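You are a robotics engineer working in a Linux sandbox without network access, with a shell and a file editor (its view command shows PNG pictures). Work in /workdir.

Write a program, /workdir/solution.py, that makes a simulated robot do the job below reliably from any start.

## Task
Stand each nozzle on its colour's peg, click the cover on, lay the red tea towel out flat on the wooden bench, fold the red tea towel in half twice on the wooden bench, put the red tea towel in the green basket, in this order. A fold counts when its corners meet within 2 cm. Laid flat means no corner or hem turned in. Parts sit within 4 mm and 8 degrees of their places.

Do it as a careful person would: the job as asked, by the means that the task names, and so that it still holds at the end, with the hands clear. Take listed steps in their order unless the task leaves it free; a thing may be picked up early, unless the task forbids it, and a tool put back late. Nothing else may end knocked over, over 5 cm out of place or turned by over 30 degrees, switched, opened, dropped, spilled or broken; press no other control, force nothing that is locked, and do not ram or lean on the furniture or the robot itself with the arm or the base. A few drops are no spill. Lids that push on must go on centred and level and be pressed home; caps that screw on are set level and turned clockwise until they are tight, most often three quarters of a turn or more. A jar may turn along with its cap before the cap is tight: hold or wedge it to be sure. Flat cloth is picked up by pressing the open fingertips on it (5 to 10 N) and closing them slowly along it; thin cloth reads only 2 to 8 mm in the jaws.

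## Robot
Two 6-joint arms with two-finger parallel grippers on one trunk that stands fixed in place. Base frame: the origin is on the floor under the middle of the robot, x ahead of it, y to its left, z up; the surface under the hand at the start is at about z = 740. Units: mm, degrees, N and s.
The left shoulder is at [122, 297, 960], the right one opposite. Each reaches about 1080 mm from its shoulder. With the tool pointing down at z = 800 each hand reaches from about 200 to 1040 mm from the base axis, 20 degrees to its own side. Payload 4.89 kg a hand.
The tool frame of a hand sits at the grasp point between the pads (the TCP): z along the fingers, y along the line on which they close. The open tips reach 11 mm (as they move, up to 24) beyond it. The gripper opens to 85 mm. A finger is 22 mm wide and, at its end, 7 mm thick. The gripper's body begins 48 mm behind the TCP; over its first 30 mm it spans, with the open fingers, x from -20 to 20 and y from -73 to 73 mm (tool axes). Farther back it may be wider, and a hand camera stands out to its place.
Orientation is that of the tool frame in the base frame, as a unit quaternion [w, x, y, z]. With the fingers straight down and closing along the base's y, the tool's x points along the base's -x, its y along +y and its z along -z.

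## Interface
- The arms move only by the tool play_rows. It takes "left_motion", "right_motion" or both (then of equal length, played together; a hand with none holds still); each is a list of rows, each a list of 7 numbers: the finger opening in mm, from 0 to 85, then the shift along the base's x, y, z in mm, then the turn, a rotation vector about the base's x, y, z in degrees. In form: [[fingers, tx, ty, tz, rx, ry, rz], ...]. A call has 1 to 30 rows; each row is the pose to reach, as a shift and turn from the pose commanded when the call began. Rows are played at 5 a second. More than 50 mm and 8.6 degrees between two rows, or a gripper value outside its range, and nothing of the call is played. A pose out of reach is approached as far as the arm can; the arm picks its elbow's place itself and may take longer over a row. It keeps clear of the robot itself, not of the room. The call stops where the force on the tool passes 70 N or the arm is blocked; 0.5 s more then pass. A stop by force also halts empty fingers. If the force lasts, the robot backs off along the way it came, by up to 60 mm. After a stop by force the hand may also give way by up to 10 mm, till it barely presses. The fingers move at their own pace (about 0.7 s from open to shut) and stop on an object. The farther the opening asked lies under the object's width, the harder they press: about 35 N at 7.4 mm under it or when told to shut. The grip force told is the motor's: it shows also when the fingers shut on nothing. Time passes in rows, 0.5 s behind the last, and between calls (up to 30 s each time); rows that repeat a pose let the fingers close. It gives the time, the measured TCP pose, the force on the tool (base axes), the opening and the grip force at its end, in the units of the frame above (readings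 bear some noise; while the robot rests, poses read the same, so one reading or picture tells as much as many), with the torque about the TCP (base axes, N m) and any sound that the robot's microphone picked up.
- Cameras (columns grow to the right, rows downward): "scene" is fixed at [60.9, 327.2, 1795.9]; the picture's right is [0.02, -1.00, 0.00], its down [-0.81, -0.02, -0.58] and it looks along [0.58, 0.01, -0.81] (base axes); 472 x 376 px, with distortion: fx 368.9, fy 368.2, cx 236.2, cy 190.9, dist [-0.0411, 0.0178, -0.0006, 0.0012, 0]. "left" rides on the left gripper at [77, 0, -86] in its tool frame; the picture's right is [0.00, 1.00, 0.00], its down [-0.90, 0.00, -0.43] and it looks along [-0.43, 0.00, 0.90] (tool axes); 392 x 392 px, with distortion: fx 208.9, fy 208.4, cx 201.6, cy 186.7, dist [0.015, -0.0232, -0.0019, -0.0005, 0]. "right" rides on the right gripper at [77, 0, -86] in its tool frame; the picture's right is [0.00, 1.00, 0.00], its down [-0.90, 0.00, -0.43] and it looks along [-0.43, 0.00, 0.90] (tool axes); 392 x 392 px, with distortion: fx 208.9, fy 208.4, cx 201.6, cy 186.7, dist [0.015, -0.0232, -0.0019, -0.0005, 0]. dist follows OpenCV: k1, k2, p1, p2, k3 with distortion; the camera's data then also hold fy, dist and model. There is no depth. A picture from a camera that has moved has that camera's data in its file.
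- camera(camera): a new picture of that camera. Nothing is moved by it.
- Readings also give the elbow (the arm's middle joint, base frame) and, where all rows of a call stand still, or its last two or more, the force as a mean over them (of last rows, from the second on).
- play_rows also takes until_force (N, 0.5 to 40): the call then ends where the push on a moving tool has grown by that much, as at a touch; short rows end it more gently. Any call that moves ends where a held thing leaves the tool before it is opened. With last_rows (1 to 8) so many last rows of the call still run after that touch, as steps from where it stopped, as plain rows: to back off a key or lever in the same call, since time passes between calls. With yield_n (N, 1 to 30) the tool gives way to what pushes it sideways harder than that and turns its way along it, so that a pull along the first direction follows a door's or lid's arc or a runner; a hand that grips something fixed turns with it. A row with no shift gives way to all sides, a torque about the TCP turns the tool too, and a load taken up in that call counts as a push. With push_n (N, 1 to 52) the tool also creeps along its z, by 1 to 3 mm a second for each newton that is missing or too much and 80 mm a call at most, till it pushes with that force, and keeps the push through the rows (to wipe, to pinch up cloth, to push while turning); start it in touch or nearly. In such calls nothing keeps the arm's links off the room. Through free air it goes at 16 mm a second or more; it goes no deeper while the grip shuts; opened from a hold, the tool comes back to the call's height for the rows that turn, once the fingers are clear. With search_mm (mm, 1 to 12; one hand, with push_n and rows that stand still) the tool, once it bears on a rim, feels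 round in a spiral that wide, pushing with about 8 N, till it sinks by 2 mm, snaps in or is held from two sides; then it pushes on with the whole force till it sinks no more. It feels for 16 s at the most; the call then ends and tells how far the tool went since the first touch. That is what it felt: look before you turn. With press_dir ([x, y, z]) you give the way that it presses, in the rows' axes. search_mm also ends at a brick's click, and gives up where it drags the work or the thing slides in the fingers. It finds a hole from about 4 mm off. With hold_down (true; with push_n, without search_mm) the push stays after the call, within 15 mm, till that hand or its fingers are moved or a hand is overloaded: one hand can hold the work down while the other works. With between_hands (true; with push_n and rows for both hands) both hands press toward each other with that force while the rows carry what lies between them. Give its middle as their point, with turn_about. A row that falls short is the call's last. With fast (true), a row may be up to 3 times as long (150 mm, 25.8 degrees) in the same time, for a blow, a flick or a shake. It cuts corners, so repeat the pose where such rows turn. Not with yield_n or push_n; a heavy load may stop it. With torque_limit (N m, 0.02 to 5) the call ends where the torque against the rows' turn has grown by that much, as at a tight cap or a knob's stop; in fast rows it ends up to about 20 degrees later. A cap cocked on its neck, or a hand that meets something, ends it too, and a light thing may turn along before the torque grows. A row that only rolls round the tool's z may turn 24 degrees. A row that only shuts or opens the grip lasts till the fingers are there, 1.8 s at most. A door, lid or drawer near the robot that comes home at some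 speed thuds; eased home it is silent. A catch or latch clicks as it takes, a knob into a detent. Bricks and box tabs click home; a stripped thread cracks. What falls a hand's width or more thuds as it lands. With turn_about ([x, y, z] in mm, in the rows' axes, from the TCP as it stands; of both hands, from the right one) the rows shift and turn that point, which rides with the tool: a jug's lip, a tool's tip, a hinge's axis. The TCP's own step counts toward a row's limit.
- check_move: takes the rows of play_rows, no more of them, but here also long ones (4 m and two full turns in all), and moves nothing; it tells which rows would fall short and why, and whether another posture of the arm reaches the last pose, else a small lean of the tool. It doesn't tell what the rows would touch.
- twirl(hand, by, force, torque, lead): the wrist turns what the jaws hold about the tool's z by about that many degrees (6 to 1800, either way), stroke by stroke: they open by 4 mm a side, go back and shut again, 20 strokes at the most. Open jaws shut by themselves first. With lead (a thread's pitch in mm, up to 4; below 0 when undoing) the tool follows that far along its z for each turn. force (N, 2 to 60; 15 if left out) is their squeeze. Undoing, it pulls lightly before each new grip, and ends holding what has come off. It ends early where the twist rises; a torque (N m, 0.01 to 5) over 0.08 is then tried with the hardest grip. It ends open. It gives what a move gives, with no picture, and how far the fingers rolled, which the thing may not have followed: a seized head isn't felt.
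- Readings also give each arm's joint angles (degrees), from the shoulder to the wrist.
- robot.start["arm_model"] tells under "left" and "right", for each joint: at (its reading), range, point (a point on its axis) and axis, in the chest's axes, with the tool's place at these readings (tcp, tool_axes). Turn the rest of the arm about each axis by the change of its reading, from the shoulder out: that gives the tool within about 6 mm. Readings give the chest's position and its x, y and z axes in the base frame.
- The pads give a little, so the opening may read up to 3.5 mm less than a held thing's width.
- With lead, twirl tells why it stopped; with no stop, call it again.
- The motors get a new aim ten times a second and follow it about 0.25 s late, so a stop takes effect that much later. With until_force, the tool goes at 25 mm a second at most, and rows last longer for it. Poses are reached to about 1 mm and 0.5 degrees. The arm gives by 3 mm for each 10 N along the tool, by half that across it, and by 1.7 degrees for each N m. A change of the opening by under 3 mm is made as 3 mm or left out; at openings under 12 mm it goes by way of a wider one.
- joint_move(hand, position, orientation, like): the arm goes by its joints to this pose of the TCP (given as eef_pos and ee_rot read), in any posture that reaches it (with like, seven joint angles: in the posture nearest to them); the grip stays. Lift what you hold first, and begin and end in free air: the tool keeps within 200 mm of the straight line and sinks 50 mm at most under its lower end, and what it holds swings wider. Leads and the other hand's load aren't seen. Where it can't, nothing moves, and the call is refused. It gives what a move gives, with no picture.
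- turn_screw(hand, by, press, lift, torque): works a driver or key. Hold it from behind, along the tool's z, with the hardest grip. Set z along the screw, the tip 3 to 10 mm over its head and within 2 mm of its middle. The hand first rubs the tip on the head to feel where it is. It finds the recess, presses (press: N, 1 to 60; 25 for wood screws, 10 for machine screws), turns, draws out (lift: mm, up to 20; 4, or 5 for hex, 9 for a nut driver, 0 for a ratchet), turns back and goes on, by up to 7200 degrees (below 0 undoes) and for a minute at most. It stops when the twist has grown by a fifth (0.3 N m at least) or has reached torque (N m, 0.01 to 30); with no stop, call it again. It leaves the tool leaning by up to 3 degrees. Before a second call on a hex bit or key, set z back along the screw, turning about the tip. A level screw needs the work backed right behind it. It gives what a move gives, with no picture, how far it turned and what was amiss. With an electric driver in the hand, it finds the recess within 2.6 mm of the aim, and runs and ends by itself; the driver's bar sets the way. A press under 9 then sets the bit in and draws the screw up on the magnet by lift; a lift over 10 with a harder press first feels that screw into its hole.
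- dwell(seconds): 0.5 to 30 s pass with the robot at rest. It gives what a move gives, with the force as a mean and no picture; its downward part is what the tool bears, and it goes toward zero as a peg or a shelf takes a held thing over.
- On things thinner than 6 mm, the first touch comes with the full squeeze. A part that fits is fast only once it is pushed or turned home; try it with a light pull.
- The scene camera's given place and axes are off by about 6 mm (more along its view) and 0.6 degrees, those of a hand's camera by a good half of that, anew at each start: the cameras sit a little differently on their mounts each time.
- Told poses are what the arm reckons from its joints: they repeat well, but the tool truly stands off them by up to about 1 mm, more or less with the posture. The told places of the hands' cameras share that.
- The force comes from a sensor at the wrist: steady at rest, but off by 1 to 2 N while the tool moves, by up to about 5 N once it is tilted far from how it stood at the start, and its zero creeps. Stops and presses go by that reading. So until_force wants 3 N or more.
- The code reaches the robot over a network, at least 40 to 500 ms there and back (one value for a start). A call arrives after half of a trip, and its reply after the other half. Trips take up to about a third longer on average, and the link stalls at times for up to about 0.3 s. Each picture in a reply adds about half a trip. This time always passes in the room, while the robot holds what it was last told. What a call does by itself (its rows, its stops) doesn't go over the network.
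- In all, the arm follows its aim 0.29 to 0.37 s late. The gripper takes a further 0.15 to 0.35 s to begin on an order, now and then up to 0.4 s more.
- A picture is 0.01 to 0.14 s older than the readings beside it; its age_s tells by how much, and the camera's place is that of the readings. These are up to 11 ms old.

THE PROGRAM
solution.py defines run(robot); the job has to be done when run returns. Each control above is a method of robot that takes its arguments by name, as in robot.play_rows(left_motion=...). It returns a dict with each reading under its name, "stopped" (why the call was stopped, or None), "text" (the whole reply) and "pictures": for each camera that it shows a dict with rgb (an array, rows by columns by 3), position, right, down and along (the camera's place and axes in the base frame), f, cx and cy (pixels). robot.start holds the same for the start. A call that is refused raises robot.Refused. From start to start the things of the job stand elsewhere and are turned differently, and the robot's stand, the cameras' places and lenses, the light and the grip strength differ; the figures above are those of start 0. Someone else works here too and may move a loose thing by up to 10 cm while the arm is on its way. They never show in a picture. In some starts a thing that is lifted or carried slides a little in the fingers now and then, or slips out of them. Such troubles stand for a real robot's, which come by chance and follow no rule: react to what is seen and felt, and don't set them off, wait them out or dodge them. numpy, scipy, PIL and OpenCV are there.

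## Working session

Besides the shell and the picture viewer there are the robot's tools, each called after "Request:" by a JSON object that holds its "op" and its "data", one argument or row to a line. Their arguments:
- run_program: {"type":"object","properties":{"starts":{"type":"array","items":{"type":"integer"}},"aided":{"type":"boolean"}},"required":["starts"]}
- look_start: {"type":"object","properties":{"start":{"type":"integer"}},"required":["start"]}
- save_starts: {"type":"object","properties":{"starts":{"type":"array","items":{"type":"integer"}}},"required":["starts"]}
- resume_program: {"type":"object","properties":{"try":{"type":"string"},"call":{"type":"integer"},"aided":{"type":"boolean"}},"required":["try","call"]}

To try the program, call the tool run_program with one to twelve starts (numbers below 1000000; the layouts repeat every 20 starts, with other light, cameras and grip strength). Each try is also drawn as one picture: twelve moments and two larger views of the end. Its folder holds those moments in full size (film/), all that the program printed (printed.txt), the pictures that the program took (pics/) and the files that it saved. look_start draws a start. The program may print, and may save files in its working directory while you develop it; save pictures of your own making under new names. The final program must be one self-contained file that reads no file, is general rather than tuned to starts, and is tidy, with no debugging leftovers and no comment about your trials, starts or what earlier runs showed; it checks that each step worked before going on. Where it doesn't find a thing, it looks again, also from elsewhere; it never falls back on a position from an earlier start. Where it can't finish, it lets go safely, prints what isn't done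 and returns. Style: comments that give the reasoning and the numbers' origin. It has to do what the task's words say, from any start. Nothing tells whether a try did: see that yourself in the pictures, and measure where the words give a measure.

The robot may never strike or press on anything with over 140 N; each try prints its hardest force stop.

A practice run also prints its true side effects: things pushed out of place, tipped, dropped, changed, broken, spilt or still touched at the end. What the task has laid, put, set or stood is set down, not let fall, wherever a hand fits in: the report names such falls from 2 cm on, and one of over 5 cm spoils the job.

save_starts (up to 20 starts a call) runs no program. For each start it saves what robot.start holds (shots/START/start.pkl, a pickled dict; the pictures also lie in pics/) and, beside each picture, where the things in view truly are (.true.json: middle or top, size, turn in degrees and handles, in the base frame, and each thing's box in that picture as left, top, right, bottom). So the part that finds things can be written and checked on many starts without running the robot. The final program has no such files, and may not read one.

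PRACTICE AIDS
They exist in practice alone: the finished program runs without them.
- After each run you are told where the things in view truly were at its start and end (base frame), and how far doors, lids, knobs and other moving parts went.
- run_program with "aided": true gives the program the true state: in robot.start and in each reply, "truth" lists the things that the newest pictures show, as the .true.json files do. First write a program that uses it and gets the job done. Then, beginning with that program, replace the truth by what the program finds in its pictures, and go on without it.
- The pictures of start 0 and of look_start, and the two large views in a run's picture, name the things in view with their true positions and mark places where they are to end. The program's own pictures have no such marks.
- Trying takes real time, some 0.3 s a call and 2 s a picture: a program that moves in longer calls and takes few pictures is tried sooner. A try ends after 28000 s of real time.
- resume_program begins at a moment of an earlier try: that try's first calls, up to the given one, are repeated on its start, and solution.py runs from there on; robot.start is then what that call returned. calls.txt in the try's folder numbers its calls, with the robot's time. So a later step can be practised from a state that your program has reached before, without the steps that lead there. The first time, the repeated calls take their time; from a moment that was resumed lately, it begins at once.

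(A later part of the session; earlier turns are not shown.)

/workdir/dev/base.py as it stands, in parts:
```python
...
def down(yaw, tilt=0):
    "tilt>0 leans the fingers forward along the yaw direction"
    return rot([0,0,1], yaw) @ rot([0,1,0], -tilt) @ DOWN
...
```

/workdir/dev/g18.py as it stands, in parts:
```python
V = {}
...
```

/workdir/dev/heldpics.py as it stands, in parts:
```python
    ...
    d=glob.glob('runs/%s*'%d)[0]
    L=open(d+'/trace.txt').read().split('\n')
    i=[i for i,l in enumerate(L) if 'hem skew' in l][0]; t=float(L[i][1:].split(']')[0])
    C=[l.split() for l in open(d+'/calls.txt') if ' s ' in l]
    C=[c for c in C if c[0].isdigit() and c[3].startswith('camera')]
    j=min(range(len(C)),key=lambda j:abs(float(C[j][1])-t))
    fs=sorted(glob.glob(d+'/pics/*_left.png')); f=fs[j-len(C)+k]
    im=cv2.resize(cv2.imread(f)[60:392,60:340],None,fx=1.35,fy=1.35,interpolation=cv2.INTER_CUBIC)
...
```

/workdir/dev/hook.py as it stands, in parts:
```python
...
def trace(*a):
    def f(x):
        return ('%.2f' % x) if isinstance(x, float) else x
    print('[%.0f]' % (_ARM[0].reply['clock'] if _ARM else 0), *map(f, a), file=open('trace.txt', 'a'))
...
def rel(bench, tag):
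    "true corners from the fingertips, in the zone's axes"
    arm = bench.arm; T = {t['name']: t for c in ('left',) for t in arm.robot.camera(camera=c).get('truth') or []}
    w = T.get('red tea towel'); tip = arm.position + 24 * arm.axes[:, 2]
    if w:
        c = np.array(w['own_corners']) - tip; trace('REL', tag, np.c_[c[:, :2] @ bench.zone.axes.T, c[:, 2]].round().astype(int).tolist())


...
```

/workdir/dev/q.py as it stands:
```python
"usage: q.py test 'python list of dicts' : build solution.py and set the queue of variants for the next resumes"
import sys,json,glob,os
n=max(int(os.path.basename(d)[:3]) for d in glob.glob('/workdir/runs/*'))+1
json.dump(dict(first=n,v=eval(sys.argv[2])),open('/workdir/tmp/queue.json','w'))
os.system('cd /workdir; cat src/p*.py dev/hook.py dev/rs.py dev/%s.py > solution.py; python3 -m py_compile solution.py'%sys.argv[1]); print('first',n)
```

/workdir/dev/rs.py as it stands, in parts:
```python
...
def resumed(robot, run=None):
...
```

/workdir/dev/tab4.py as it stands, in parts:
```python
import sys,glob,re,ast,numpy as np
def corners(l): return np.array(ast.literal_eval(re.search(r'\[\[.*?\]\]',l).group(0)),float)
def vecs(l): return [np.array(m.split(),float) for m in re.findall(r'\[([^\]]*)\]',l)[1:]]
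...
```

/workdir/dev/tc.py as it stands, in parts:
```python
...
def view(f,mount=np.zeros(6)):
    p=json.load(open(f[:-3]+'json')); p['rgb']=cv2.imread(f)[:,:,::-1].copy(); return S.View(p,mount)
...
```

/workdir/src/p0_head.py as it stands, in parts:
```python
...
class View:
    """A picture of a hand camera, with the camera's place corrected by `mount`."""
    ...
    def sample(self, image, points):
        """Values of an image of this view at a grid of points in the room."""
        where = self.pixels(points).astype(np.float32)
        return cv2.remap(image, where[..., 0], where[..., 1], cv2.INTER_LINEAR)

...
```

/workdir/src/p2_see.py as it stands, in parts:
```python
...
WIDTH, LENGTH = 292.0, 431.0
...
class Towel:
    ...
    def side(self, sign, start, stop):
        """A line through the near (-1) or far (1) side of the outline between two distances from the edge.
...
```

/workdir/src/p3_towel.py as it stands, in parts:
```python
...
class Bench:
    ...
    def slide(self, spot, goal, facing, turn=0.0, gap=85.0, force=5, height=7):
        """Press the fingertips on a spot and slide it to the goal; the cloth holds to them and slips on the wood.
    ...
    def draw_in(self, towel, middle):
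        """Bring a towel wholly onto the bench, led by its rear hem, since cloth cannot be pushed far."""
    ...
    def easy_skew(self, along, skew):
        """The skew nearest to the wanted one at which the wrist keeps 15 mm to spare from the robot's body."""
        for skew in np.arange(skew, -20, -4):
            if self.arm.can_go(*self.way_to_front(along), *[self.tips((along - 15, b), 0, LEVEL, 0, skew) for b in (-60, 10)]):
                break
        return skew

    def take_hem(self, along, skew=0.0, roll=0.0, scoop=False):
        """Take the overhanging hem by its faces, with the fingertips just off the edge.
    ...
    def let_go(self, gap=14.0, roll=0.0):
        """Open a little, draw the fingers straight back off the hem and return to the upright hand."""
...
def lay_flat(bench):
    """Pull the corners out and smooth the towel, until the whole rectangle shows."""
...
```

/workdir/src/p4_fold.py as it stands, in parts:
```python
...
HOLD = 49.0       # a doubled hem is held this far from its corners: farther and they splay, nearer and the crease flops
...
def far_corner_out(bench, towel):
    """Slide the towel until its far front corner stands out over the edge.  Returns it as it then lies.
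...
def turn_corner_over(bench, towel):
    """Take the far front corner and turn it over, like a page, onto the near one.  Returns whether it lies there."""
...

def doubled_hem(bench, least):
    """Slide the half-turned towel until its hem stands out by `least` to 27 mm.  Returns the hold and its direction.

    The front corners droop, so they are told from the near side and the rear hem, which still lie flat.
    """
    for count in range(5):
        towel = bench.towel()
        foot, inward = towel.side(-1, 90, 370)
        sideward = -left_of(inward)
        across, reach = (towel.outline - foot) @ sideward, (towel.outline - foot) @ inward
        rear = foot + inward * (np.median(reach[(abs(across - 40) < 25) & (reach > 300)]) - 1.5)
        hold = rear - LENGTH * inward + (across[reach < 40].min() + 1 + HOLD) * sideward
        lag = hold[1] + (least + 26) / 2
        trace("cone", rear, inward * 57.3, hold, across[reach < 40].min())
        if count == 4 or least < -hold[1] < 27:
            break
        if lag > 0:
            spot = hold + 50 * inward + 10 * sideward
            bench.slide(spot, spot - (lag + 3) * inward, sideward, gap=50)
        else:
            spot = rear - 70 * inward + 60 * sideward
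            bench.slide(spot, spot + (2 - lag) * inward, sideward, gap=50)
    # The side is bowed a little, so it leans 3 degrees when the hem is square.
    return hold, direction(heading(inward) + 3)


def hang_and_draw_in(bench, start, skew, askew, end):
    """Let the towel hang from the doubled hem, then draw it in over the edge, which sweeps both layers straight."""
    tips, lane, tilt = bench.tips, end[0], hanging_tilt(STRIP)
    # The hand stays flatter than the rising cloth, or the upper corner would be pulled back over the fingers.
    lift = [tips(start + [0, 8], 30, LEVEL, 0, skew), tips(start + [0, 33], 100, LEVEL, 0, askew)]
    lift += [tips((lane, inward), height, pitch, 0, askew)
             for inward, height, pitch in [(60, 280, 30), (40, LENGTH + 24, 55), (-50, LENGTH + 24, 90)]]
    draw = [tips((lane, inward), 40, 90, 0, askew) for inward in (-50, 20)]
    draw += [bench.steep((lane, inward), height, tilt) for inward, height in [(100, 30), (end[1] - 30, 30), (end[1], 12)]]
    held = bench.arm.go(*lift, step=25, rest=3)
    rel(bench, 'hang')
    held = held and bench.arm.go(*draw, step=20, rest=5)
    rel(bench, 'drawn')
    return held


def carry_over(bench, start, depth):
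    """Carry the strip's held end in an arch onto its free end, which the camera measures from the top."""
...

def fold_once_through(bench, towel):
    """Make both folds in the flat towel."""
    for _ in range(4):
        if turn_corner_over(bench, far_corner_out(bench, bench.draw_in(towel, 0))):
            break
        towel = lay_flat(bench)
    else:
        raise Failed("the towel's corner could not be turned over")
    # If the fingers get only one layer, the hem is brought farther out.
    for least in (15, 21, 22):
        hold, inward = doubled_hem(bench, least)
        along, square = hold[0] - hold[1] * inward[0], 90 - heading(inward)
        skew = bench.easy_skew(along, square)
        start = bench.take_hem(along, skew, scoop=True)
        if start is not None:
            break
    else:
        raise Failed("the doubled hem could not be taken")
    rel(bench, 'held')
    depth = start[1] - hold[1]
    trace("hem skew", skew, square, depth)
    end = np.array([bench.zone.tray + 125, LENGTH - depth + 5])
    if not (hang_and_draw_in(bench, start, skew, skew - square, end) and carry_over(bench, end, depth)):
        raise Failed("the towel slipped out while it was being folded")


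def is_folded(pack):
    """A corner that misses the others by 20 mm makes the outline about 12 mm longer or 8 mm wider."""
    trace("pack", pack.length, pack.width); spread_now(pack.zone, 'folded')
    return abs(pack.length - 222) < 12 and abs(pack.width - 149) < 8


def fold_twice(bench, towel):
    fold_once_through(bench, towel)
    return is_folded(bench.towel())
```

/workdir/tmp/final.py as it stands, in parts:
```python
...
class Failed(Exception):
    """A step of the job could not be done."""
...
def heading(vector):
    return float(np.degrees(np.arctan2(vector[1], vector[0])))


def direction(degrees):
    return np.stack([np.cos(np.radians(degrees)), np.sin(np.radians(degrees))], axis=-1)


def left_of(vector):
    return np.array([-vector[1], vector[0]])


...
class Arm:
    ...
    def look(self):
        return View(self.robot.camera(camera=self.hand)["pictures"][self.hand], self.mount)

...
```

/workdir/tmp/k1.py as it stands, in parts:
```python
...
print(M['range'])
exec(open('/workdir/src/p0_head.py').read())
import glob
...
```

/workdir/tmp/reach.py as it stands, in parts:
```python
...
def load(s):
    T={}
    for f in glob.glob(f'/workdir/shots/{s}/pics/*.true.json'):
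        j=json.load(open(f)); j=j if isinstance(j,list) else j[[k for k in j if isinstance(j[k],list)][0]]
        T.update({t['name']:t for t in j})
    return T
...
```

View /tmp/m.jpg

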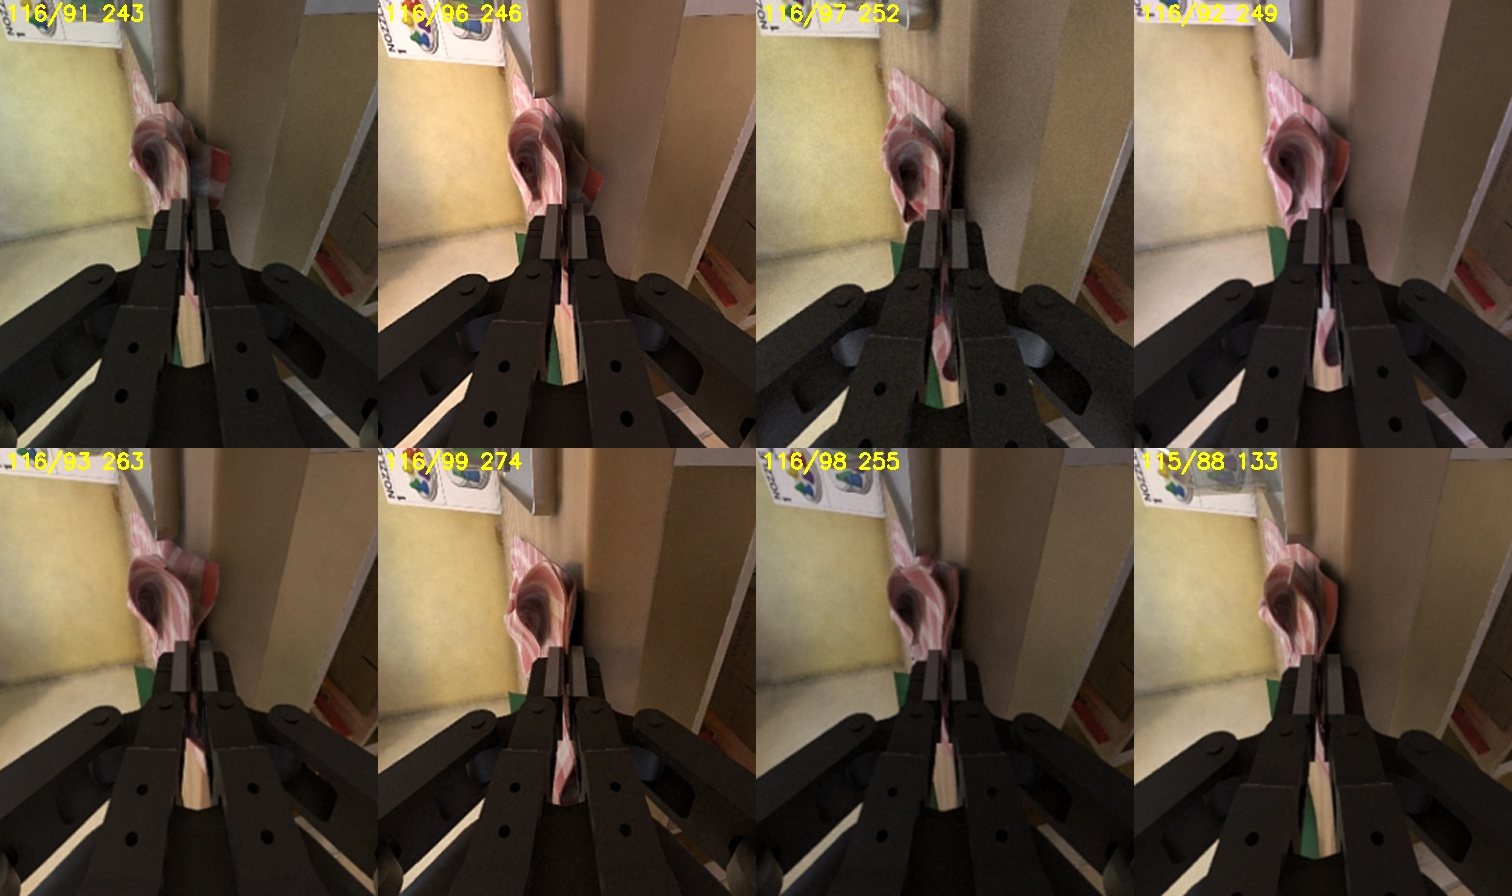

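```bash
cd /workdir; cat > dev/heldm.py <<'E'
import sys,glob,re,cv2,json,ast,numpy as np
exec(open('src/p0_head.py').read())
rows=[]; ims=[]
for d in sorted(sum([glob.glob('runs/%s_*'%r) for r in sys.argv[1:]],[])):
    L=open(d+'/trace.txt').read().split('\n')
    I=[i for i,l in enumerate(L) if 'hem skew' in l]
    if not I: continue
    i=I[0]; t=float(L[i][1:].split(']')[0]); c=ast.literal_eval(re.search(r'\[\[.*?\]\]',L[i-1]).group(0))
    C=[l.split() for l in open(d+'/calls.txt') if ' s ' in l]
    C=[c_ for c_ in C if c_[0].isdigit() and c_[3].startswith('camera')]
    j=min(range(len(C)),key=lambda j:abs(float(C[j][1])-t))
    f=sorted(glob.glob(d+'/pics/*_left.png'))[j-len(C)]
    p=json.load(open(f[:-3]+'json')); p['rgb']=cv2.imread(f)[:,:,::-1].copy()
    p.update(position=[77,0,-86],right=[0,1,0],down=[-0.9,0,-0.43],along=[-0.43,0,0.9])
    v=View(p,np.zeros(6))
    y,z=np.meshgrid(np.arange(-25.,25.1,0.5),np.arange(0,50.1,0.5))
    g=np.stack([0*y+38,y,z],-1); rgb=v.sample(v.rgb,g).astype(float)
    red=np.log((rgb[...,0]+6)/(rgb[...,1]+6))
    m=red>0.5
    prof=[y[(m)&(z>=a)&(z<b)].max(initial=-25) for a,b in [(0,10),(10,15),(15,20),(20,25),(25,30),(30,40)]]
    box=(y>10)&(y<16)&(z>8)&(z<26)
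    print(d[5:].replace('_start','/').ljust(8),c[2],prof,'%.2f'%m[box].mean(),'bg %.2f'%np.median(red[(y>20)&(z>15)]))
    o=rgb[::-1,:,::-1].astype(np.uint8).copy(); o=cv2.resize(o,None,fx=2,fy=2); cv2.rectangle(o,(140,96),(164,168),(0,255,0),1)
    cv2.putText(o,d[5:].replace('_start','/'),(3,14),0,0.5,(0,255,255),1); ims.append(o)
while len(ims)%8: ims.append(ims[0]*0)
cv2.imwrite('/tmp/m.jpg',np.vstack([np.hstack(ims[i:i+8]) for i in range(0,len(ims),8)]))
E
python3 dev/heldm.py 115 116 117 118 119 120 122
```

```text
115/63   [-48, -8, -4] [np.float64(4.0), np.float64(4.0), np.float64(4.5), np.float64(5.0), np.float64(5.5), np.float64(6.0)] 0.00 bg 0.23
115/68   [-49, -3, -7] [np.float64(7.5), np.float64(8.5), np.float64(9.0), np.float64(9.5), np.float64(10.0), np.float64(11.0)] 0.00 bg 0.25
115/72   [-50, -7, -4] [np.float64(5.0), np.float64(6.0), np.float64(6.5), np.float64(6.5), np.float64(7.0), np.float64(7.0)] 0.00 bg 0.17
115/75   [-40, -5, 1] [np.float64(6.5), np.float64(6.5), np.float64(6.0), np.float64(6.0), np.float64(4.5), np.float64(4.5)] 0.00 bg 0.25
115/77   [-52, 0, -6] [np.float64(0.0), np.float64(0.0), np.float64(0.5), np.float64(-25.0), np.float64(-25.0), np.float64(-25.0)] 0.00 bg 0.16
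115/78   [-50, -6, -4] [np.float64(7.5), np.float64(8.0), np.float64(8.0), np.float64(-23.0), np.float64(3.0), np.float64(2.5)] 0.00 bg 0.18
115/79   [-45, -1, -1] [np.float64(2.5), np.float64(2.5), np.float64(2.5), np.float64(3.0), np.float64(2.5), np.float64(2.0)] 0.00 bg 0.26
115/82   [-51, 9, -7] [np.float64(4.0), np.float64(5.0), np.float64(6.0), np.float64(4.0), np.float64(5.0), np.float64(6.0)] 0.00 bg 0.12
115/83   [-49, -4, -8] [np.float64(8.0), np.float64(9.0), np.float64(9.5), np.float64(10.0), np.float64(10.5), np.float64(11.5)] 0.00 bg 0.15
115/85   [-48, -4, 1] [np.float64(5.5), np.float64(4.5), np.float64(5.0), np.float64(7.0), np.float64(7.0), np.float64(4.5)] 0.00 bg 0.28
115/87   [-45, -3, -8] [np.float64(5.5), np.float64(6.0), np.float64(6.0), np.float64(6.0), np.float64(5.0), np.float64(3.0)] 0.00 bg 0.25
115/88   [-45, -4, -5] [np.float64(5.0), np.float64(5.0), np.float64(5.0), np.float64(5.5), np.float64(5.5), np.float64(4.0)] 0.00 bg 0.25
116/101  [-49, -6, -3] [np.float64(3.5), np.float64(5.5), np.float64(5.0), np.float64(5.5), np.float64(5.5), np.float64(7.0)] 0.00 bg 0.25
116/89   [-49, -7, -8] [np.float64(9.0), np.float64(10.5), np.float64(11.5), np.float64(12.0), np.float64(13.0), np.float64(15.0)] 0.15 bg 0.12
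116/90   [-51, -5, -4] [np.float64(6.0), np.float64(-12.0), np.float64(-11.0), np.float64(2.0), np.float64(2.0), np.float64(1.5)] 0.00 bg 0.17
116/91   [-35, -6, -16] [np.float64(13.5), np.float64(13.5), np.float64(8.5), np.float64(-25.0), np.float64(-25.0), np.float64(-25.0)] 0.13 bg 0.16
116/92   [-45, -7, -7] [np.float64(7.5), np.float64(8.5), np.float64(9.0), np.float64(9.0), np.float64(7.5), np.float64(-5.0)] 0.00 bg 0.22
116/93   [-48, -4, -8] [np.float64(7.5), np.float64(8.5), np.float64(9.5), np.float64(10.0), np.float64(10.5), np.float64(11.5)] 0.00 bg 0.24
116/94   [-52, -5, -4] [np.float64(1.5), np.float64(1.5), np.float64(2.0), np.float64(2.0), np.float64(2.5), np.float64(2.5)] 0.00 bg 0.23
116/95   [-48, -5, -7] [np.float64(9.0), np.float64(10.0), np.float64(10.5), np.float64(10.5), np.float64(10.5), np.float64(12.5)] 0.01 bg 0.23
116/96   [-26, -7, -14] [np.float64(7.0), np.float64(4.5), np.float64(3.5), np.float64(2.5), np.float64(1.0), np.float64(0.5)] 0.00 bg 0.28
116/97   [-49, -9, 0] [np.float64(3.5), np.float64(4.0), np.float64(3.5), np.float64(4.5), np.float64(4.0), np.float64(3.5)] 0.00 bg 0.17
116/98   [-52, -1, -4] [np.float64(4.5), np.float64(4.5), np.float64(-0.5), np.float64(5.0), np.float64(5.0), np.float64(5.0)] 0.00 bg 0.25
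116/99   [-40, -6, 0] [np.float64(4.5), np.float64(1.5), np.float64(3.5), np.float64(3.5), np.float64(1.0), np.float64(1.0)] 0.00 bg 0.31
117/91   [-44, -8, -8] [np.float64(5.0), np.float64(5.5), np.float64(6.5), np.float64(7.0), np.float64(7.5), np.float64(8.5)] 0.00 bg 0.11
118/96   [-35, -7, -9] [np.float64(9.0), np.float64(9.0), np.float64(8.5), np.float64(7.5), np.float64(6.0), np.float64(4.0)] 0.00 bg 0.28
119/91   [-46, 4, -8] [np.float64(-14.5), np.float64(3.0), np.float64(4.0), np.float64(4.5), np.float64(5.0), np.float64(5.5)] 0.00 bg 0.16
120/96   [-44, 1, -4] [np.float64(5.0), np.float64(5.0), np.float64(5.5), np.float64(5.5), np.float64(5.5), np.float64(6.0)] 0.00 bg 0.29
122/96   [-42, -4, -7] [np.float64(5.0), np.float64(6.0), np.float64(6.0), np.float64(6.5), np.float64(6.5), np.float64(6.5)] 0.00 bg 0.28
```

View /tmp/m.jpg

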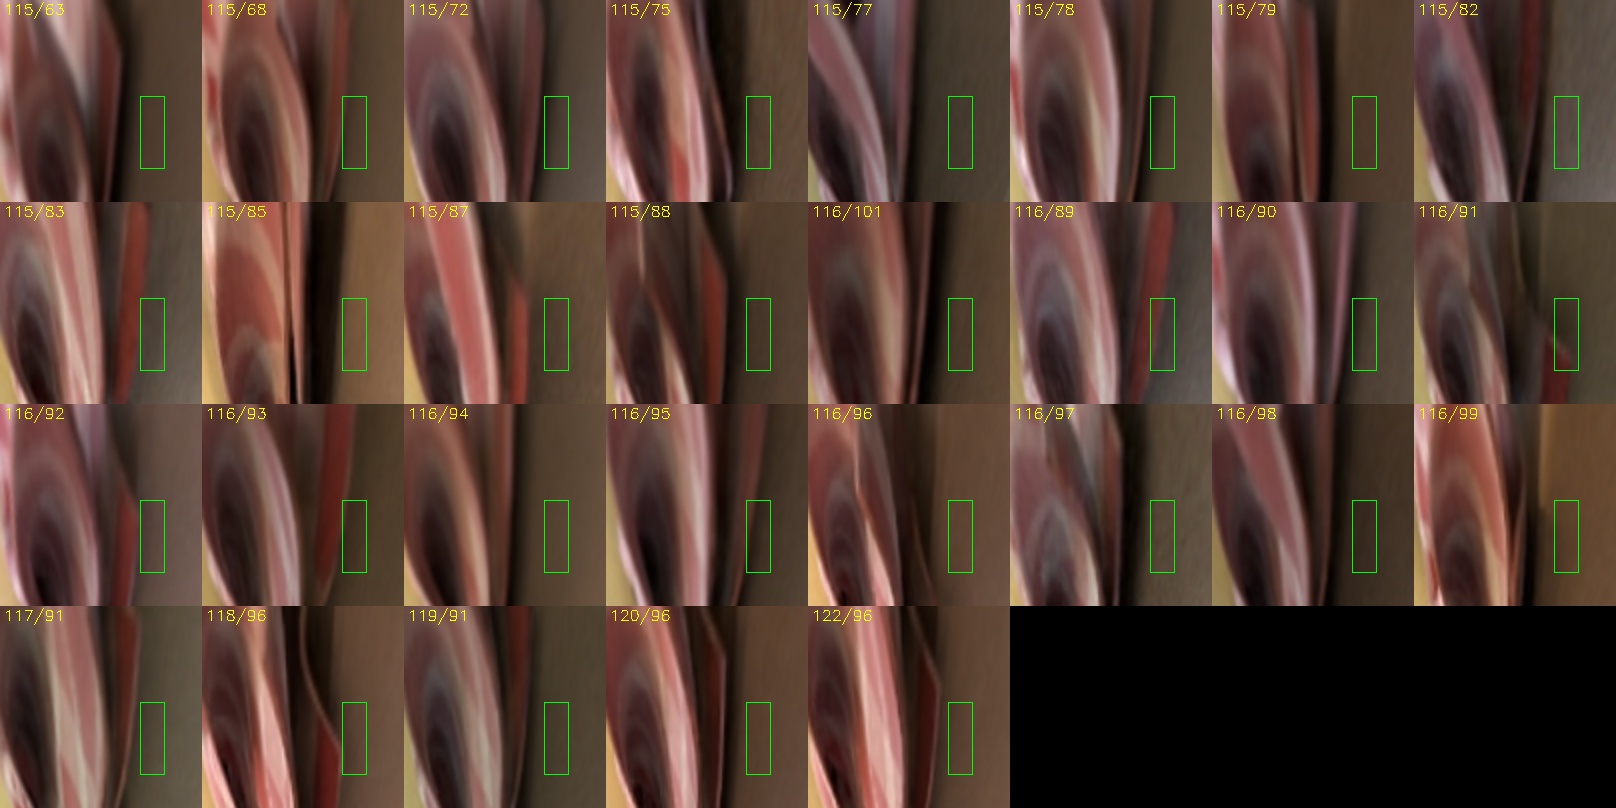

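```bash
cd /workdir; python3 - <<'E'
s=open('dev/heldm.py').read()
s=s.replace("v=View(p,np.zeros(6))","import pickle; v=View(p,pickle.load(open(sorted(glob.glob(d+'/v*.pkl'))[-1],'rb'))['mount'])")
s=s.replace("0*y+38","0*y+24").replace("prof=[y[","prof=[float(y[").replace("max(initial=-25) for","max(initial=-25)) for")
s=s.replace("box=(y>10)&(y<16)&(z>8)&(z<26)","box=(y>11)&(y<17)&(z>10)&(z<26)").replace("(140,96),(164,168)","(144,96),(168,160)")
open('dev/heldm.py','w').write(s)
E
python3 dev/heldm.py 115 116 117 118 119 120 122
```

```text
115/63   [-48, -8, -4] [4.0, 4.0, 5.0, 5.5, 6.5, 7.5] 0.00 bg 0.23
115/68   [-49, -3, -7] [2.5, 3.0, 5.0, 6.0, 7.5, 8.0] 0.00 bg 0.24
115/72   [-50, -7, -4] [2.5, 4.0, 5.0, 6.0, 7.0, 8.0] 0.00 bg 0.15
115/75   [-40, -5, 1] [3.0, 4.5, 4.5, 6.5, 4.5, 7.5] 0.00 bg 0.25
115/77   [-52, 0, -6] [3.0, -25.0, -19.0, 4.0, 3.5, 4.0] 0.00 bg 0.16
115/78   [-50, -6, -4] [2.5, 0.5, 4.5, 5.5, 6.5, 8.0] 0.00 bg 0.18
115/79   [-45, -1, -1] [2.0, 2.5, 3.0, 4.0, 6.0, 5.0] 0.00 bg 0.26
115/82   [-51, 9, -7] [3.0, -25.0, 4.5, 3.0, 3.0, 6.0] 0.00 bg 0.10
115/83   [-49, -4, -8] [4.0, 4.5, 6.0, -15.0, 8.0, 10.0] 0.00 bg 0.12
115/85   [-48, -4, 1] [6.5, -1.0, 6.5, 5.5, 6.5, 7.0] 0.00 bg 0.28
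115/87   [-45, -3, -8] [4.5, 5.0, 6.5, 8.5, 9.5, 11.0] 0.00 bg 0.22
115/88   [-45, -4, -5] [4.0, 7.0, 6.5, 7.5, 8.0, 8.5] 0.00 bg 0.23
116/101  [-49, -6, -3] [2.5, 2.5, 3.5, 4.0, 5.0, 8.0] 0.00 bg 0.25
116/89   [-49, -7, -8] [-12.0, -13.0, -14.0, 6.0, 8.0, 11.0] 0.00 bg 0.09
116/90   [-51, -5, -4] [2.5, -12.0, 4.5, 5.5, 6.5, 7.0] 0.00 bg 0.18
116/91   [-35, -6, -16] [8.0, 15.0, 16.0, 17.0, 18.0, 19.5] 0.74 bg 0.14
116/92   [-45, -7, -7] [5.5, 5.5, 7.0, 7.5, 7.5, 9.5] 0.00 bg 0.21
116/93   [-48, -4, -8] [4.0, 5.0, 5.0, -15.5, 8.0, 11.0] 0.00 bg 0.23
116/94   [-52, -5, -4] [3.5, 3.5, 1.0, 1.5, 5.5, 6.0] 0.00 bg 0.22
116/95   [-48, -5, -7] [4.5, 4.5, 5.0, 6.5, 7.5, 9.0] 0.00 bg 0.21
116/96   [-26, -7, -14] [13.0, 15.0, 16.0, 16.0, 14.0, 12.0] 0.72 bg 0.28
116/97   [-49, -9, 0] [-0.5, -0.5, 0.0, 6.5, 5.5, 5.0] 0.00 bg 0.16
116/98   [-52, -1, -4] [3.5, 1.5, 5.0, 1.5, 6.0, 7.0] 0.00 bg 0.23
116/99   [-40, -6, 0] [6.0, 6.5, 6.5, 7.5, 7.5, 8.0] 0.00 bg 0.31
117/91   [-44, -8, -8] [-1.0, -21.5, -21.5, -22.5, -20.0, 7.5] 0.00 bg 0.11
118/96   [-35, -7, -9] [7.0, 11.0, 12.0, 12.5, 13.0, 14.0] 0.14 bg 0.27
119/91   [-46, 4, -8] [3.5, -25.0, 4.5, -16.5, -15.5, -18.5] 0.00 bg 0.15
120/96   [-44, 1, -4] [6.5, 7.0, 6.0, 6.5, 7.5, 8.5] 0.00 bg 0.28
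122/96   [-42, -4, -7] [6.5, 7.0, 7.0, 7.5, 9.0, 9.0] 0.00 bg 0.28
```

View /tmp/m.jpg

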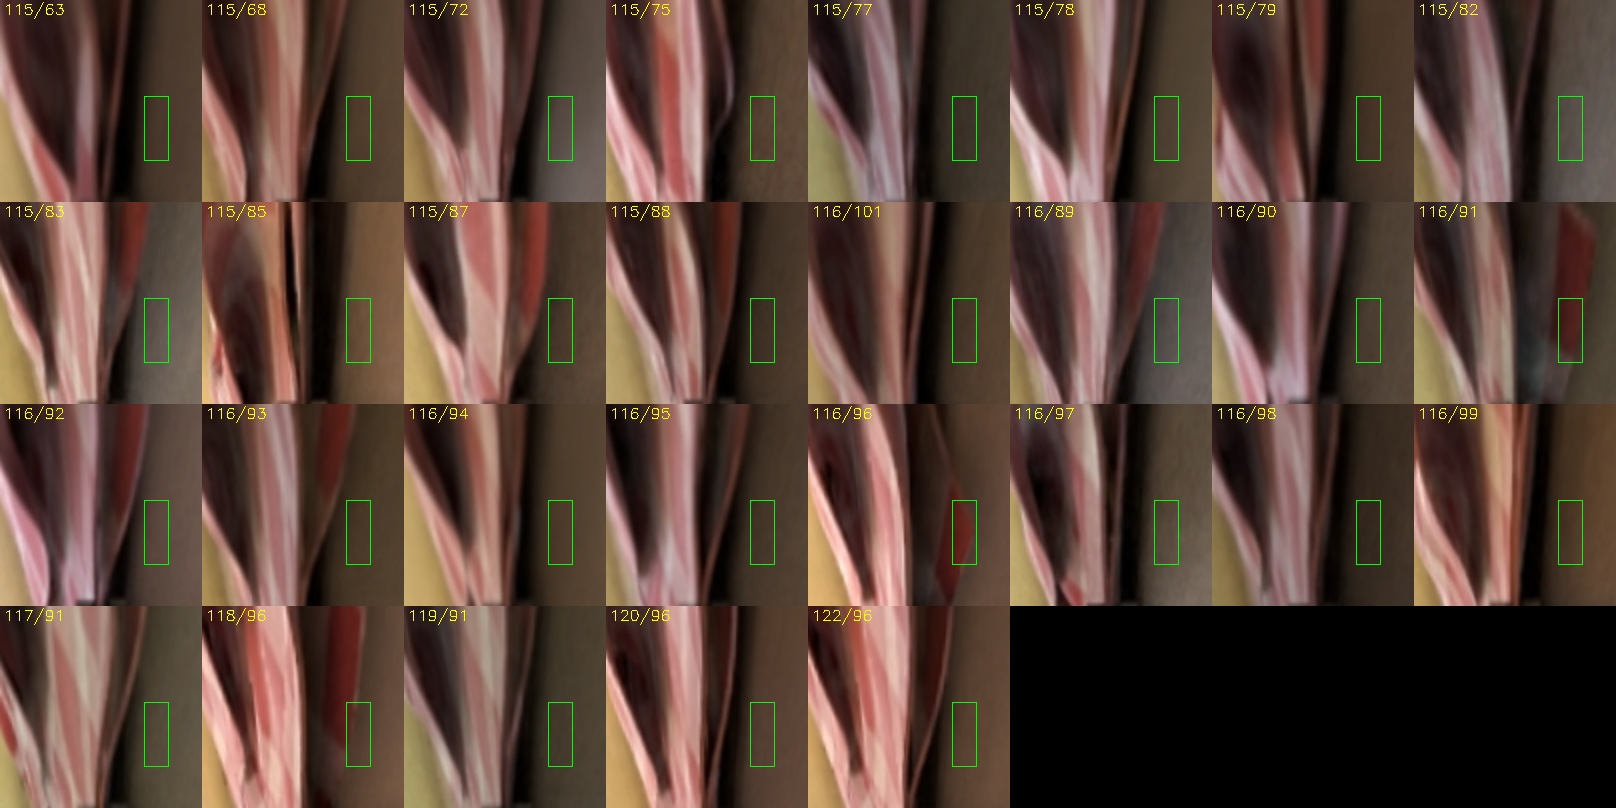

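```bash
cd /workdir; mkdir -p old/v116 && cp src/*.py old/v116/; python3 - <<'E'
s=open('src/p4_fold.py').read()
a=s.index("def doubled_hem("); b=s.index("def hang_and_draw_in")
s=s[:a]+'''def doubled_hem(bench, overhang):
    """Slide the half-turned towel until its hem stands out by `overhang`.  Returns the hold and its direction.

    The front corners droop, so they are told from the near side and the rear hem, which still lie flat.
    """
    for count in range(5):
        towel = bench.towel()
        foot, inward = towel.side(-1, 90, 370)
        sideward = -left_of(inward)
        across, reach = (towel.outline - foot) @ sideward, (towel.outline - foot) @ inward
        rear = foot + inward * (np.median(reach[(abs(across - 40) < 25) & (reach > 300)]) - 1.5)
        hold = rear - LENGTH * inward + (across[reach < 40].min() + 1 + HOLD) * sideward
        # Left to choose, keep the crease of a slanting hem within 37 mm of the edge, or all of the hem would hang down.
        overhang = overhang or np.clip(38 - (WIDTH / 2 - HOLD) * inward[0], 17, 21)
        lag = hold[1] + overhang
        trace("cone", rear, inward * 57.3, hold, across[reach < 40].min())
        if count == 4 or abs(lag) < 3.3:
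            break
        if lag > 0:
            spot = hold + 50 * inward + 10 * sideward
            bench.slide(spot, spot - (lag + 2) * inward, sideward, gap=50)
        else:
            spot = rear - 70 * inward + 60 * sideward
            bench.slide(spot, spot + (2 - lag) * inward, sideward, gap=50)
    # The side is bowed a little, so it leans 3 degrees when the hem is square.
    return hold, direction(heading(inward) + 3)


def corner_snapped_down(arm):
    """Whether red cloth shows 10 to 16 mm under the jaws, just beside them; farther down there is only the bench's front."""
    view, (under, ahead) = arm.look(), np.meshgrid(np.arange(10.0, 28), np.arange(10.0, 27))
    colours = view.sample(view.rgb, arm.position + np.stack([np.full_like(under, 24), under, ahead], axis=-1) @ arm.axes.T)
    red = np.log((colours[..., 0] + 6.0) / (colours[..., 1] + 6.0))
    trace("snapped", float((red[under <= 16] > np.median(red[under > 20]) + 0.3).mean()))
    return (red[under <= 16] > np.median(red[under > 20]) + 0.3).mean() > 0.15


'''+s[b:]
a=s.index("def fold_once_through("); b=s.index("def is_folded")
s=s[:a]+'''def fold_by_hem(bench):
    """Take the doubled hem and make both folds with that hold.  Returns False if the fingers miss or lose it."""
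    overhang = None
    for attempt in range(5):
        hold, inward = doubled_hem(bench, overhang)
        along, square = hold[0] - hold[1] * inward[0], 90 - heading(inward)
        skew = bench.easy_skew(along, square)
        start = bench.take_hem(along, skew, scoop=True)
        if start is None:
            # The upper layer did not reach into the jaws.
            overhang = 5 - hold[1]
        elif attempt < 3 and corner_snapped_down(bench.arm):
            # The hem drooped too much, and its lower corner would stay bent under.
            rel(bench, 'snapped')
            bench.let_go(40)
            overhang = -5 - hold[1]
        else:
            rel(bench, 'held')
            depth = start[1] - hold[1]
            trace("hem skew", skew, square, depth)
            end = np.array([bench.zone.tray + 125, LENGTH - depth + 5])
            return hang_and_draw_in(bench, start, skew, skew - square, end) and carry_over(bench, end, depth)
    return False


'''+s[b:]
a=s.index("def fold_twice(")
s=s[:a]+'''def fold_twice(bench, towel):
    """Fold the flat towel, starting afresh if the fingers miss or lose it.  Returns whether the folds look right."""
    for attempt in range(4):
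        if attempt:
            towel = lay_flat(bench)
        if turn_corner_over(bench, far_corner_out(bench, bench.draw_in(towel, 0))) and fold_by_hem(bench):
            return is_folded(bench.towel())
    raise Failed("the towel could not be folded")
'''
open('src/p4_fold.py','w').write(s)
E
cat > dev/g19.py <<'E'
_dh = doubled_hem; V = {}
def doubled_hem(bench, overhang):
    return _dh(bench, overhang or V.get('first'))
@guarded
def run(robot):
    bench, v = resumed(robot); V.update(v)
    fold_by_hem(bench); is_folded(bench.towel())
E
python3 dev/q.py g19 "[dict(run='116',first=25),dict(run='116',first=23),dict(run='116',first=12)]"
```

```text
first 123
```

Request:
{"op": "resume_program", "data": {
  "try": "116_start91",
  "call": 199,
  "aided": true
}}

```text
start 91: the program ran to its end; ended at 472 s after 38 calls; force stops 0; side effects: towel basket was pushed out of place; picture: runs/123_start91/film.png
truly, at the start (base frame, mm): red piping nozzle middle [583.0, 233.0, 766.0], turned -135.0 degrees; orange piping nozzle middle [474.0, 257.0, 766.0], turned -135.0 degrees; yellow piping nozzle middle [651.0, 165.0, 766.0], turned -135.0 degrees; green piping nozzle middle [516.0, 300.0, 766.0], turned -135.0 degrees; blue piping nozzle middle [608.0, 123.0, 766.0], turned -135.0 degrees; purple piping nozzle middle [541.0, 190.0, 766.0], turned -135.0 degrees; case cover middle [610.0, 370.0, 784.0], turned -135.0 degrees; red tea towel middle [846.0, 495.0, 759.0], its own corners [[944.0, 497.0, 741.0], [928.0, 422.0, 741.0], [731.0, 543.0, 741.0], [847.0, 643.0, 741.0]], 26% lying open; wooden bench top [996.0, 362.0, 740.0], turned -135.0 degrees; towel basket top [1039.0, 665.0, 744.0], turned -111.0 degrees; nozzle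 tray middle [617.0, 267.0, 746.0], turned -135.0 degrees; nozzle case middle [721.0, 260.0, 765.0], turned -135.0 degrees
truly, at the end (base frame, mm): red piping nozzle middle [696.0, 235.0, 782.0], turned 108.0 degrees; orange piping nozzle middle [734.0, 225.0, 782.0], turned -141.0 degrees; yellow piping nozzle middle [760.0, 253.0, 782.0], turned -82.0 degrees; green piping nozzle middle [750.0, 289.0, 782.0], turned 150.0 degrees; blue piping nozzle middle [714.0, 300.0, 782.0], turned -103.0 degrees; purple piping nozzle middle [685.0, 273.0, 782.0], turned -48.0 degrees; case cover middle [723.0, 262.0, 793.0], turned -101.0 degrees; red tea towel middle [743.0, 530.0, 745.0], its own corners [[621.0, 548.0, 741.0], [621.0, 546.0, 742.0], [620.0, 551.0, 745.0], [621.0, 548.0, 755.0]], 26% lying open; wooden bench top [996.0, 362.0, 740.0], turned -135.0 degrees; towel basket top [1087.0, 713.0, 744.0], turned -112.0 degrees; nozzle case middle [723.0, 262.0, 765.0], turned -135.0 degrees
```

Request:
{"op": "resume_program", "data": {
  "try": "116_start96",
  "call": 200,
  "aided": true
}}

```text
start 96: the program ran to its end; ended at 523 s after 38 calls; force stops 0; side effects: none; picture: runs/124_start96/film.png
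truly, at the start (base frame, mm): red piping nozzle middle [548.0, 268.0, 766.0], turned -135.0 degrees; orange piping nozzle middle [438.0, 293.0, 766.0], turned -135.0 degrees; yellow piping nozzle middle [615.0, 201.0, 766.0], turned -135.0 degrees; green piping nozzle middle [481.0, 335.0, 766.0], turned -135.0 degrees; blue piping nozzle middle [573.0, 158.0, 766.0], turned -135.0 degrees; purple piping nozzle middle [506.0, 226.0, 766.0], turned -135.0 degrees; case cover middle [575.0, 405.0, 784.0], turned -135.0 degrees; red tea towel middle [812.0, 530.0, 759.0], its own corners [[909.0, 532.0, 741.0], [893.0, 458.0, 741.0], [693.0, 573.0, 741.0], [820.0, 677.0, 741.0]], 26% lying open; wooden bench top [960.0, 397.0, 740.0], turned -135.0 degrees; towel basket top [1008.0, 721.0, 744.0], turned -119.0 degrees; nozzle tray middle [582.0, 302.0, 746.0], turned -135.0 degrees; nozzle case middle [685.0, 295.0, 765.0], turned -135.0 degrees; nozzle leaflet middle [919.0, 23.0, 873.0], turned -136.0 degrees
truly, at the end (base frame, mm): red piping nozzle middle [659.0, 266.0, 782.0], turned 118.0 degrees; orange piping nozzle middle [697.0, 255.0, 782.0], turned -137.0 degrees; yellow piping nozzle middle [724.0, 283.0, 782.0], turned -97.0 degrees; green piping nozzle middle [715.0, 320.0, 782.0], turned 151.0 degrees; blue piping nozzle middle [678.0, 331.0, 782.0], turned -106.0 degrees; purple piping nozzle middle [650.0, 305.0, 782.0], turned -53.0 degrees; case cover middle [687.0, 294.0, 793.0], turned -103.0 degrees; red tea towel middle [709.0, 559.0, 745.0], its own corners [[587.0, 575.0, 741.0], [590.0, 575.0, 743.0], [587.0, 584.0, 743.0], [584.0, 576.0, 750.0]], 26% lying open; wooden bench top [960.0, 397.0, 740.0], turned -135.0 degrees; towel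 basket top [1040.0, 753.0, 744.0], turned -119.0 degrees; nozzle case middle [687.0, 294.0, 765.0], turned -136.0 degrees
```

Request:
{"op": "resume_program", "data": {
  "try": "116_start96",
  "call": 200,
  "aided": true
}}

```text
start 96: the program ran to its end; ended at 498 s after 27 calls; force stops 0; side effects: none; picture: runs/125_start96/film.png
truly, at the start (base frame, mm): red piping nozzle middle [548.0, 268.0, 766.0], turned -135.0 degrees; orange piping nozzle middle [438.0, 293.0, 766.0], turned -135.0 degrees; yellow piping nozzle middle [615.0, 201.0, 766.0], turned -135.0 degrees; green piping nozzle middle [481.0, 335.0, 766.0], turned -135.0 degrees; blue piping nozzle middle [573.0, 158.0, 766.0], turned -135.0 degrees; purple piping nozzle middle [506.0, 226.0, 766.0], turned -135.0 degrees; case cover middle [575.0, 405.0, 784.0], turned -135.0 degrees; red tea towel middle [812.0, 530.0, 759.0], its own corners [[909.0, 532.0, 741.0], [893.0, 458.0, 741.0], [693.0, 573.0, 741.0], [820.0, 677.0, 741.0]], 26% lying open; wooden bench top [960.0, 397.0, 740.0], turned -135.0 degrees; towel basket top [1008.0, 721.0, 744.0], turned -119.0 degrees; nozzle tray middle [582.0, 302.0, 746.0], turned -135.0 degrees; nozzle case middle [685.0, 295.0, 765.0], turned -135.0 degrees; nozzle leaflet middle [919.0, 23.0, 873.0], turned -136.0 degrees
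truly, at the end (base frame, mm): red piping nozzle middle [659.0, 266.0, 782.0], turned 118.0 degrees; orange piping nozzle middle [697.0, 255.0, 782.0], turned -137.0 degrees; yellow piping nozzle middle [724.0, 283.0, 782.0], turned -97.0 degrees; green piping nozzle middle [715.0, 320.0, 782.0], turned 151.0 degrees; blue piping nozzle middle [678.0, 331.0, 782.0], turned -106.0 degrees; purple piping nozzle middle [650.0, 305.0, 782.0], turned -53.0 degrees; case cover middle [687.0, 294.0, 793.0], turned -103.0 degrees; red tea towel middle [707.0, 551.0, 746.0], its own corners [[559.0, 525.0, 743.0], [640.0, 691.0, 730.0], [675.0, 415.0, 741.0], [568.0, 566.0, 747.0]], 36% lying open; wooden bench top [960.0, 397.0, 740.0], turned -135.0 degrees; towel basket top [1040.0, 753.0, 744.0], turned -119.0 degrees; nozzle case middle [687.0, 294.0, 765.0], turned -136.0 degrees
```

```bash
cd /workdir; for r in 123 124 125; do cat runs/$r*/trace.txt | grep -v "free end\|goal\|TOWEL.*run\|skew\|REL hang\|REL down" | sed 's/seen.*//' | cut -c1-150; done
```

```text
[391] VARIANT {'run': '116', 'first': 25}
[392] TOWEL 0 doubled_h [[138, 241], [-90, 410], [-196, -7], [-194, -9]] [1, 1, -2, 15] 0.61 31 
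[392] cone [-98.5 405. ] [13.6 55.7] [-152.   -25.6] -0.02
[404] hem -147.22 2.30 [-6.3  0.2  1.5]
[404] snapped 0.54
[404] REL snapped [[286, 247, -8], [58, 416, -8], [-39, -4, -14], [-45, 0, 7]]
[414] TOWEL 1 doubled_h [[138, 241], [-90, 410], [-191, -9], [-194, -8]] [1, 1, -5, 14] 0.61 31 
[414] cone [-98.6 405. ] [13.5 55.7] [-151.3  -25.7] 0.59
[420] slide [-56.9 322.9] [-55.2 329.8] 0.00 0.00 None [-3.   0.3  4.4] [ 0.1  0.5 -4.6]
[423] TOWEL 2 doubled_h [[139, 241], [-89, 414], [-192, -7], [-193, -6]] [1, 1, 0, 15] 0.61 32 
[423] cone [-97.3 408.5] [13.4 55.7] [-150.3  -22. ] -0.73
[435] hem -146.25 2.30 [-5.7  0.1  1.4]
[435] snapped 0.00
[435] REL held [[285, 246, -7], [58, 418, -7], [-43, 0, -4], [-44, 3, 9]]
[454] REL drawn [[-73, -419, -11], [-75, -417, -10], [-42, 4, 6], [-42, 15, -4]]
[458] TOWEL 3 fold_by_h [[-124, 2], [-125, 3], [-117, 224], [-110, 244]] [1, 2, 180, 177] 0.31 185 
[472] pack 226.08 152.71
[472] SPREAD folded 5 14 [[-124, 2, 1], [-125, 3, 2], [-123, -1, 5], [-124, 2, 15]] 0.26 25
[432] VARIANT {'run': '116', 'first': 23}
[433] TOWEL 0 doubled_h [[133, 240], [-89, 412], [-191, -9], [-194, -9]] [1, 1, -3, 15] 0.59 32 
[433] cone [-100.6  408. ] [12.6 55.9] [-151.4  -22.4] -4.84
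[446] hem -147.59 2.40 [-2.1 -0.1  2.3]
[446] snapped 0.25
[446] REL snapped [[280, 244, -7], [58, 416, -7], [-25, -8, -10], [-46, 0, 10]]
[458] TOWEL 1 doubled_h [[133, 240], [-90, 411], [-181, -12], [-195, -7]] [1, 1, -6, 12] 0.59 30 
[458] cone [-101.6  407.4] [12.4 55.9] [-151.3  -23.1] -5.42
[464] slide [-58.2 326. ] [-56.5 333.6] 0.00 0.00 None [-1.6  0.8  6.2] [-0.5  1.1 -7.7]
[468] TOWEL 2 doubled_h [[133, 240], [-88, 416], [-186, -7], [-195, -3]] [1, 1, 1, 14] 0.59 30 
[468] cone [-99.5 412.3] [12.5 55.9] [-150.7  -17.9] -5.84
[481] hem -147.69 2.40 [-2.1 -0.1  1.8]
[481] snapped 0.00
[481] REL held [[280, 244, -7], [59, 419, -7], [-39, 0, -8], [-48, 2, 7]]
[502] REL drawn [[-82, -416, -11], [-79, -414, -9], [-39, -1, 7], [-45, 16, -2]]
[506] TOWEL 3 fold_by_h [[-133, 9], [-131, 11], [-116, 224], [-116, 243]] [1, 3, 183, 181] 0.30 188 
[523] pack 226.29 150.33
[523] SPREAD folded 9 11 [[-133, 9, 1], [-131, 11, 3], [-127, 3, 3], [-134, 7, 10]] 0.26 25
[432] VARIANT {'run': '116', 'first': 12}
[433] TOWEL 0 doubled_h [[133, 240], [-89, 412], [-191, -9], [-194, -9]] [1, 1, -3, 15] 0.59 32 
[433] cone [-100.5  408. ] [12.6 55.9] [-151.4  -22.3] -4.80
[439] slide [-57.4 326.5] [-54.7 338.6] 0.00 0.00 None [-1.1  1.1  4.3] [-0.1  0.8 -7.5]
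[443] TOWEL 1 doubled_h [[133, 241], [-84, 421], [-192, 1], [-196, 2]] [1, 1, 4, 14] 0.59 32 
[443] cone [-96.3 417.4] [13.1 55.8] [-152.5  -12.2] -6.24
[457] hem -150.34 2.10 [-2.  -0.3  1.6]
[457] snapped 0.00
[457] REL held [[283, 246, -7], [66, 425, -7], [-42, 7, -5], [-46, 9, 8]]
[478] REL drawn [[-137, -402, -9], [39, -463, -20], [-122, -150, -11], [-44, 18, -2]]
[482] TOWEL 2 fold_by_h [[-188, 25], [-12, -36], [-171, 247], [-115, 244]] [3, -8, 15, 177] 0.42 181 
[498] pack 244.39 233.21
[498] SPREAD folded 278 278 [[-188, 25, 3], [-14, -36, -10], [-183, 185, 1], [-153, 2, 7]] 0.36 33
```

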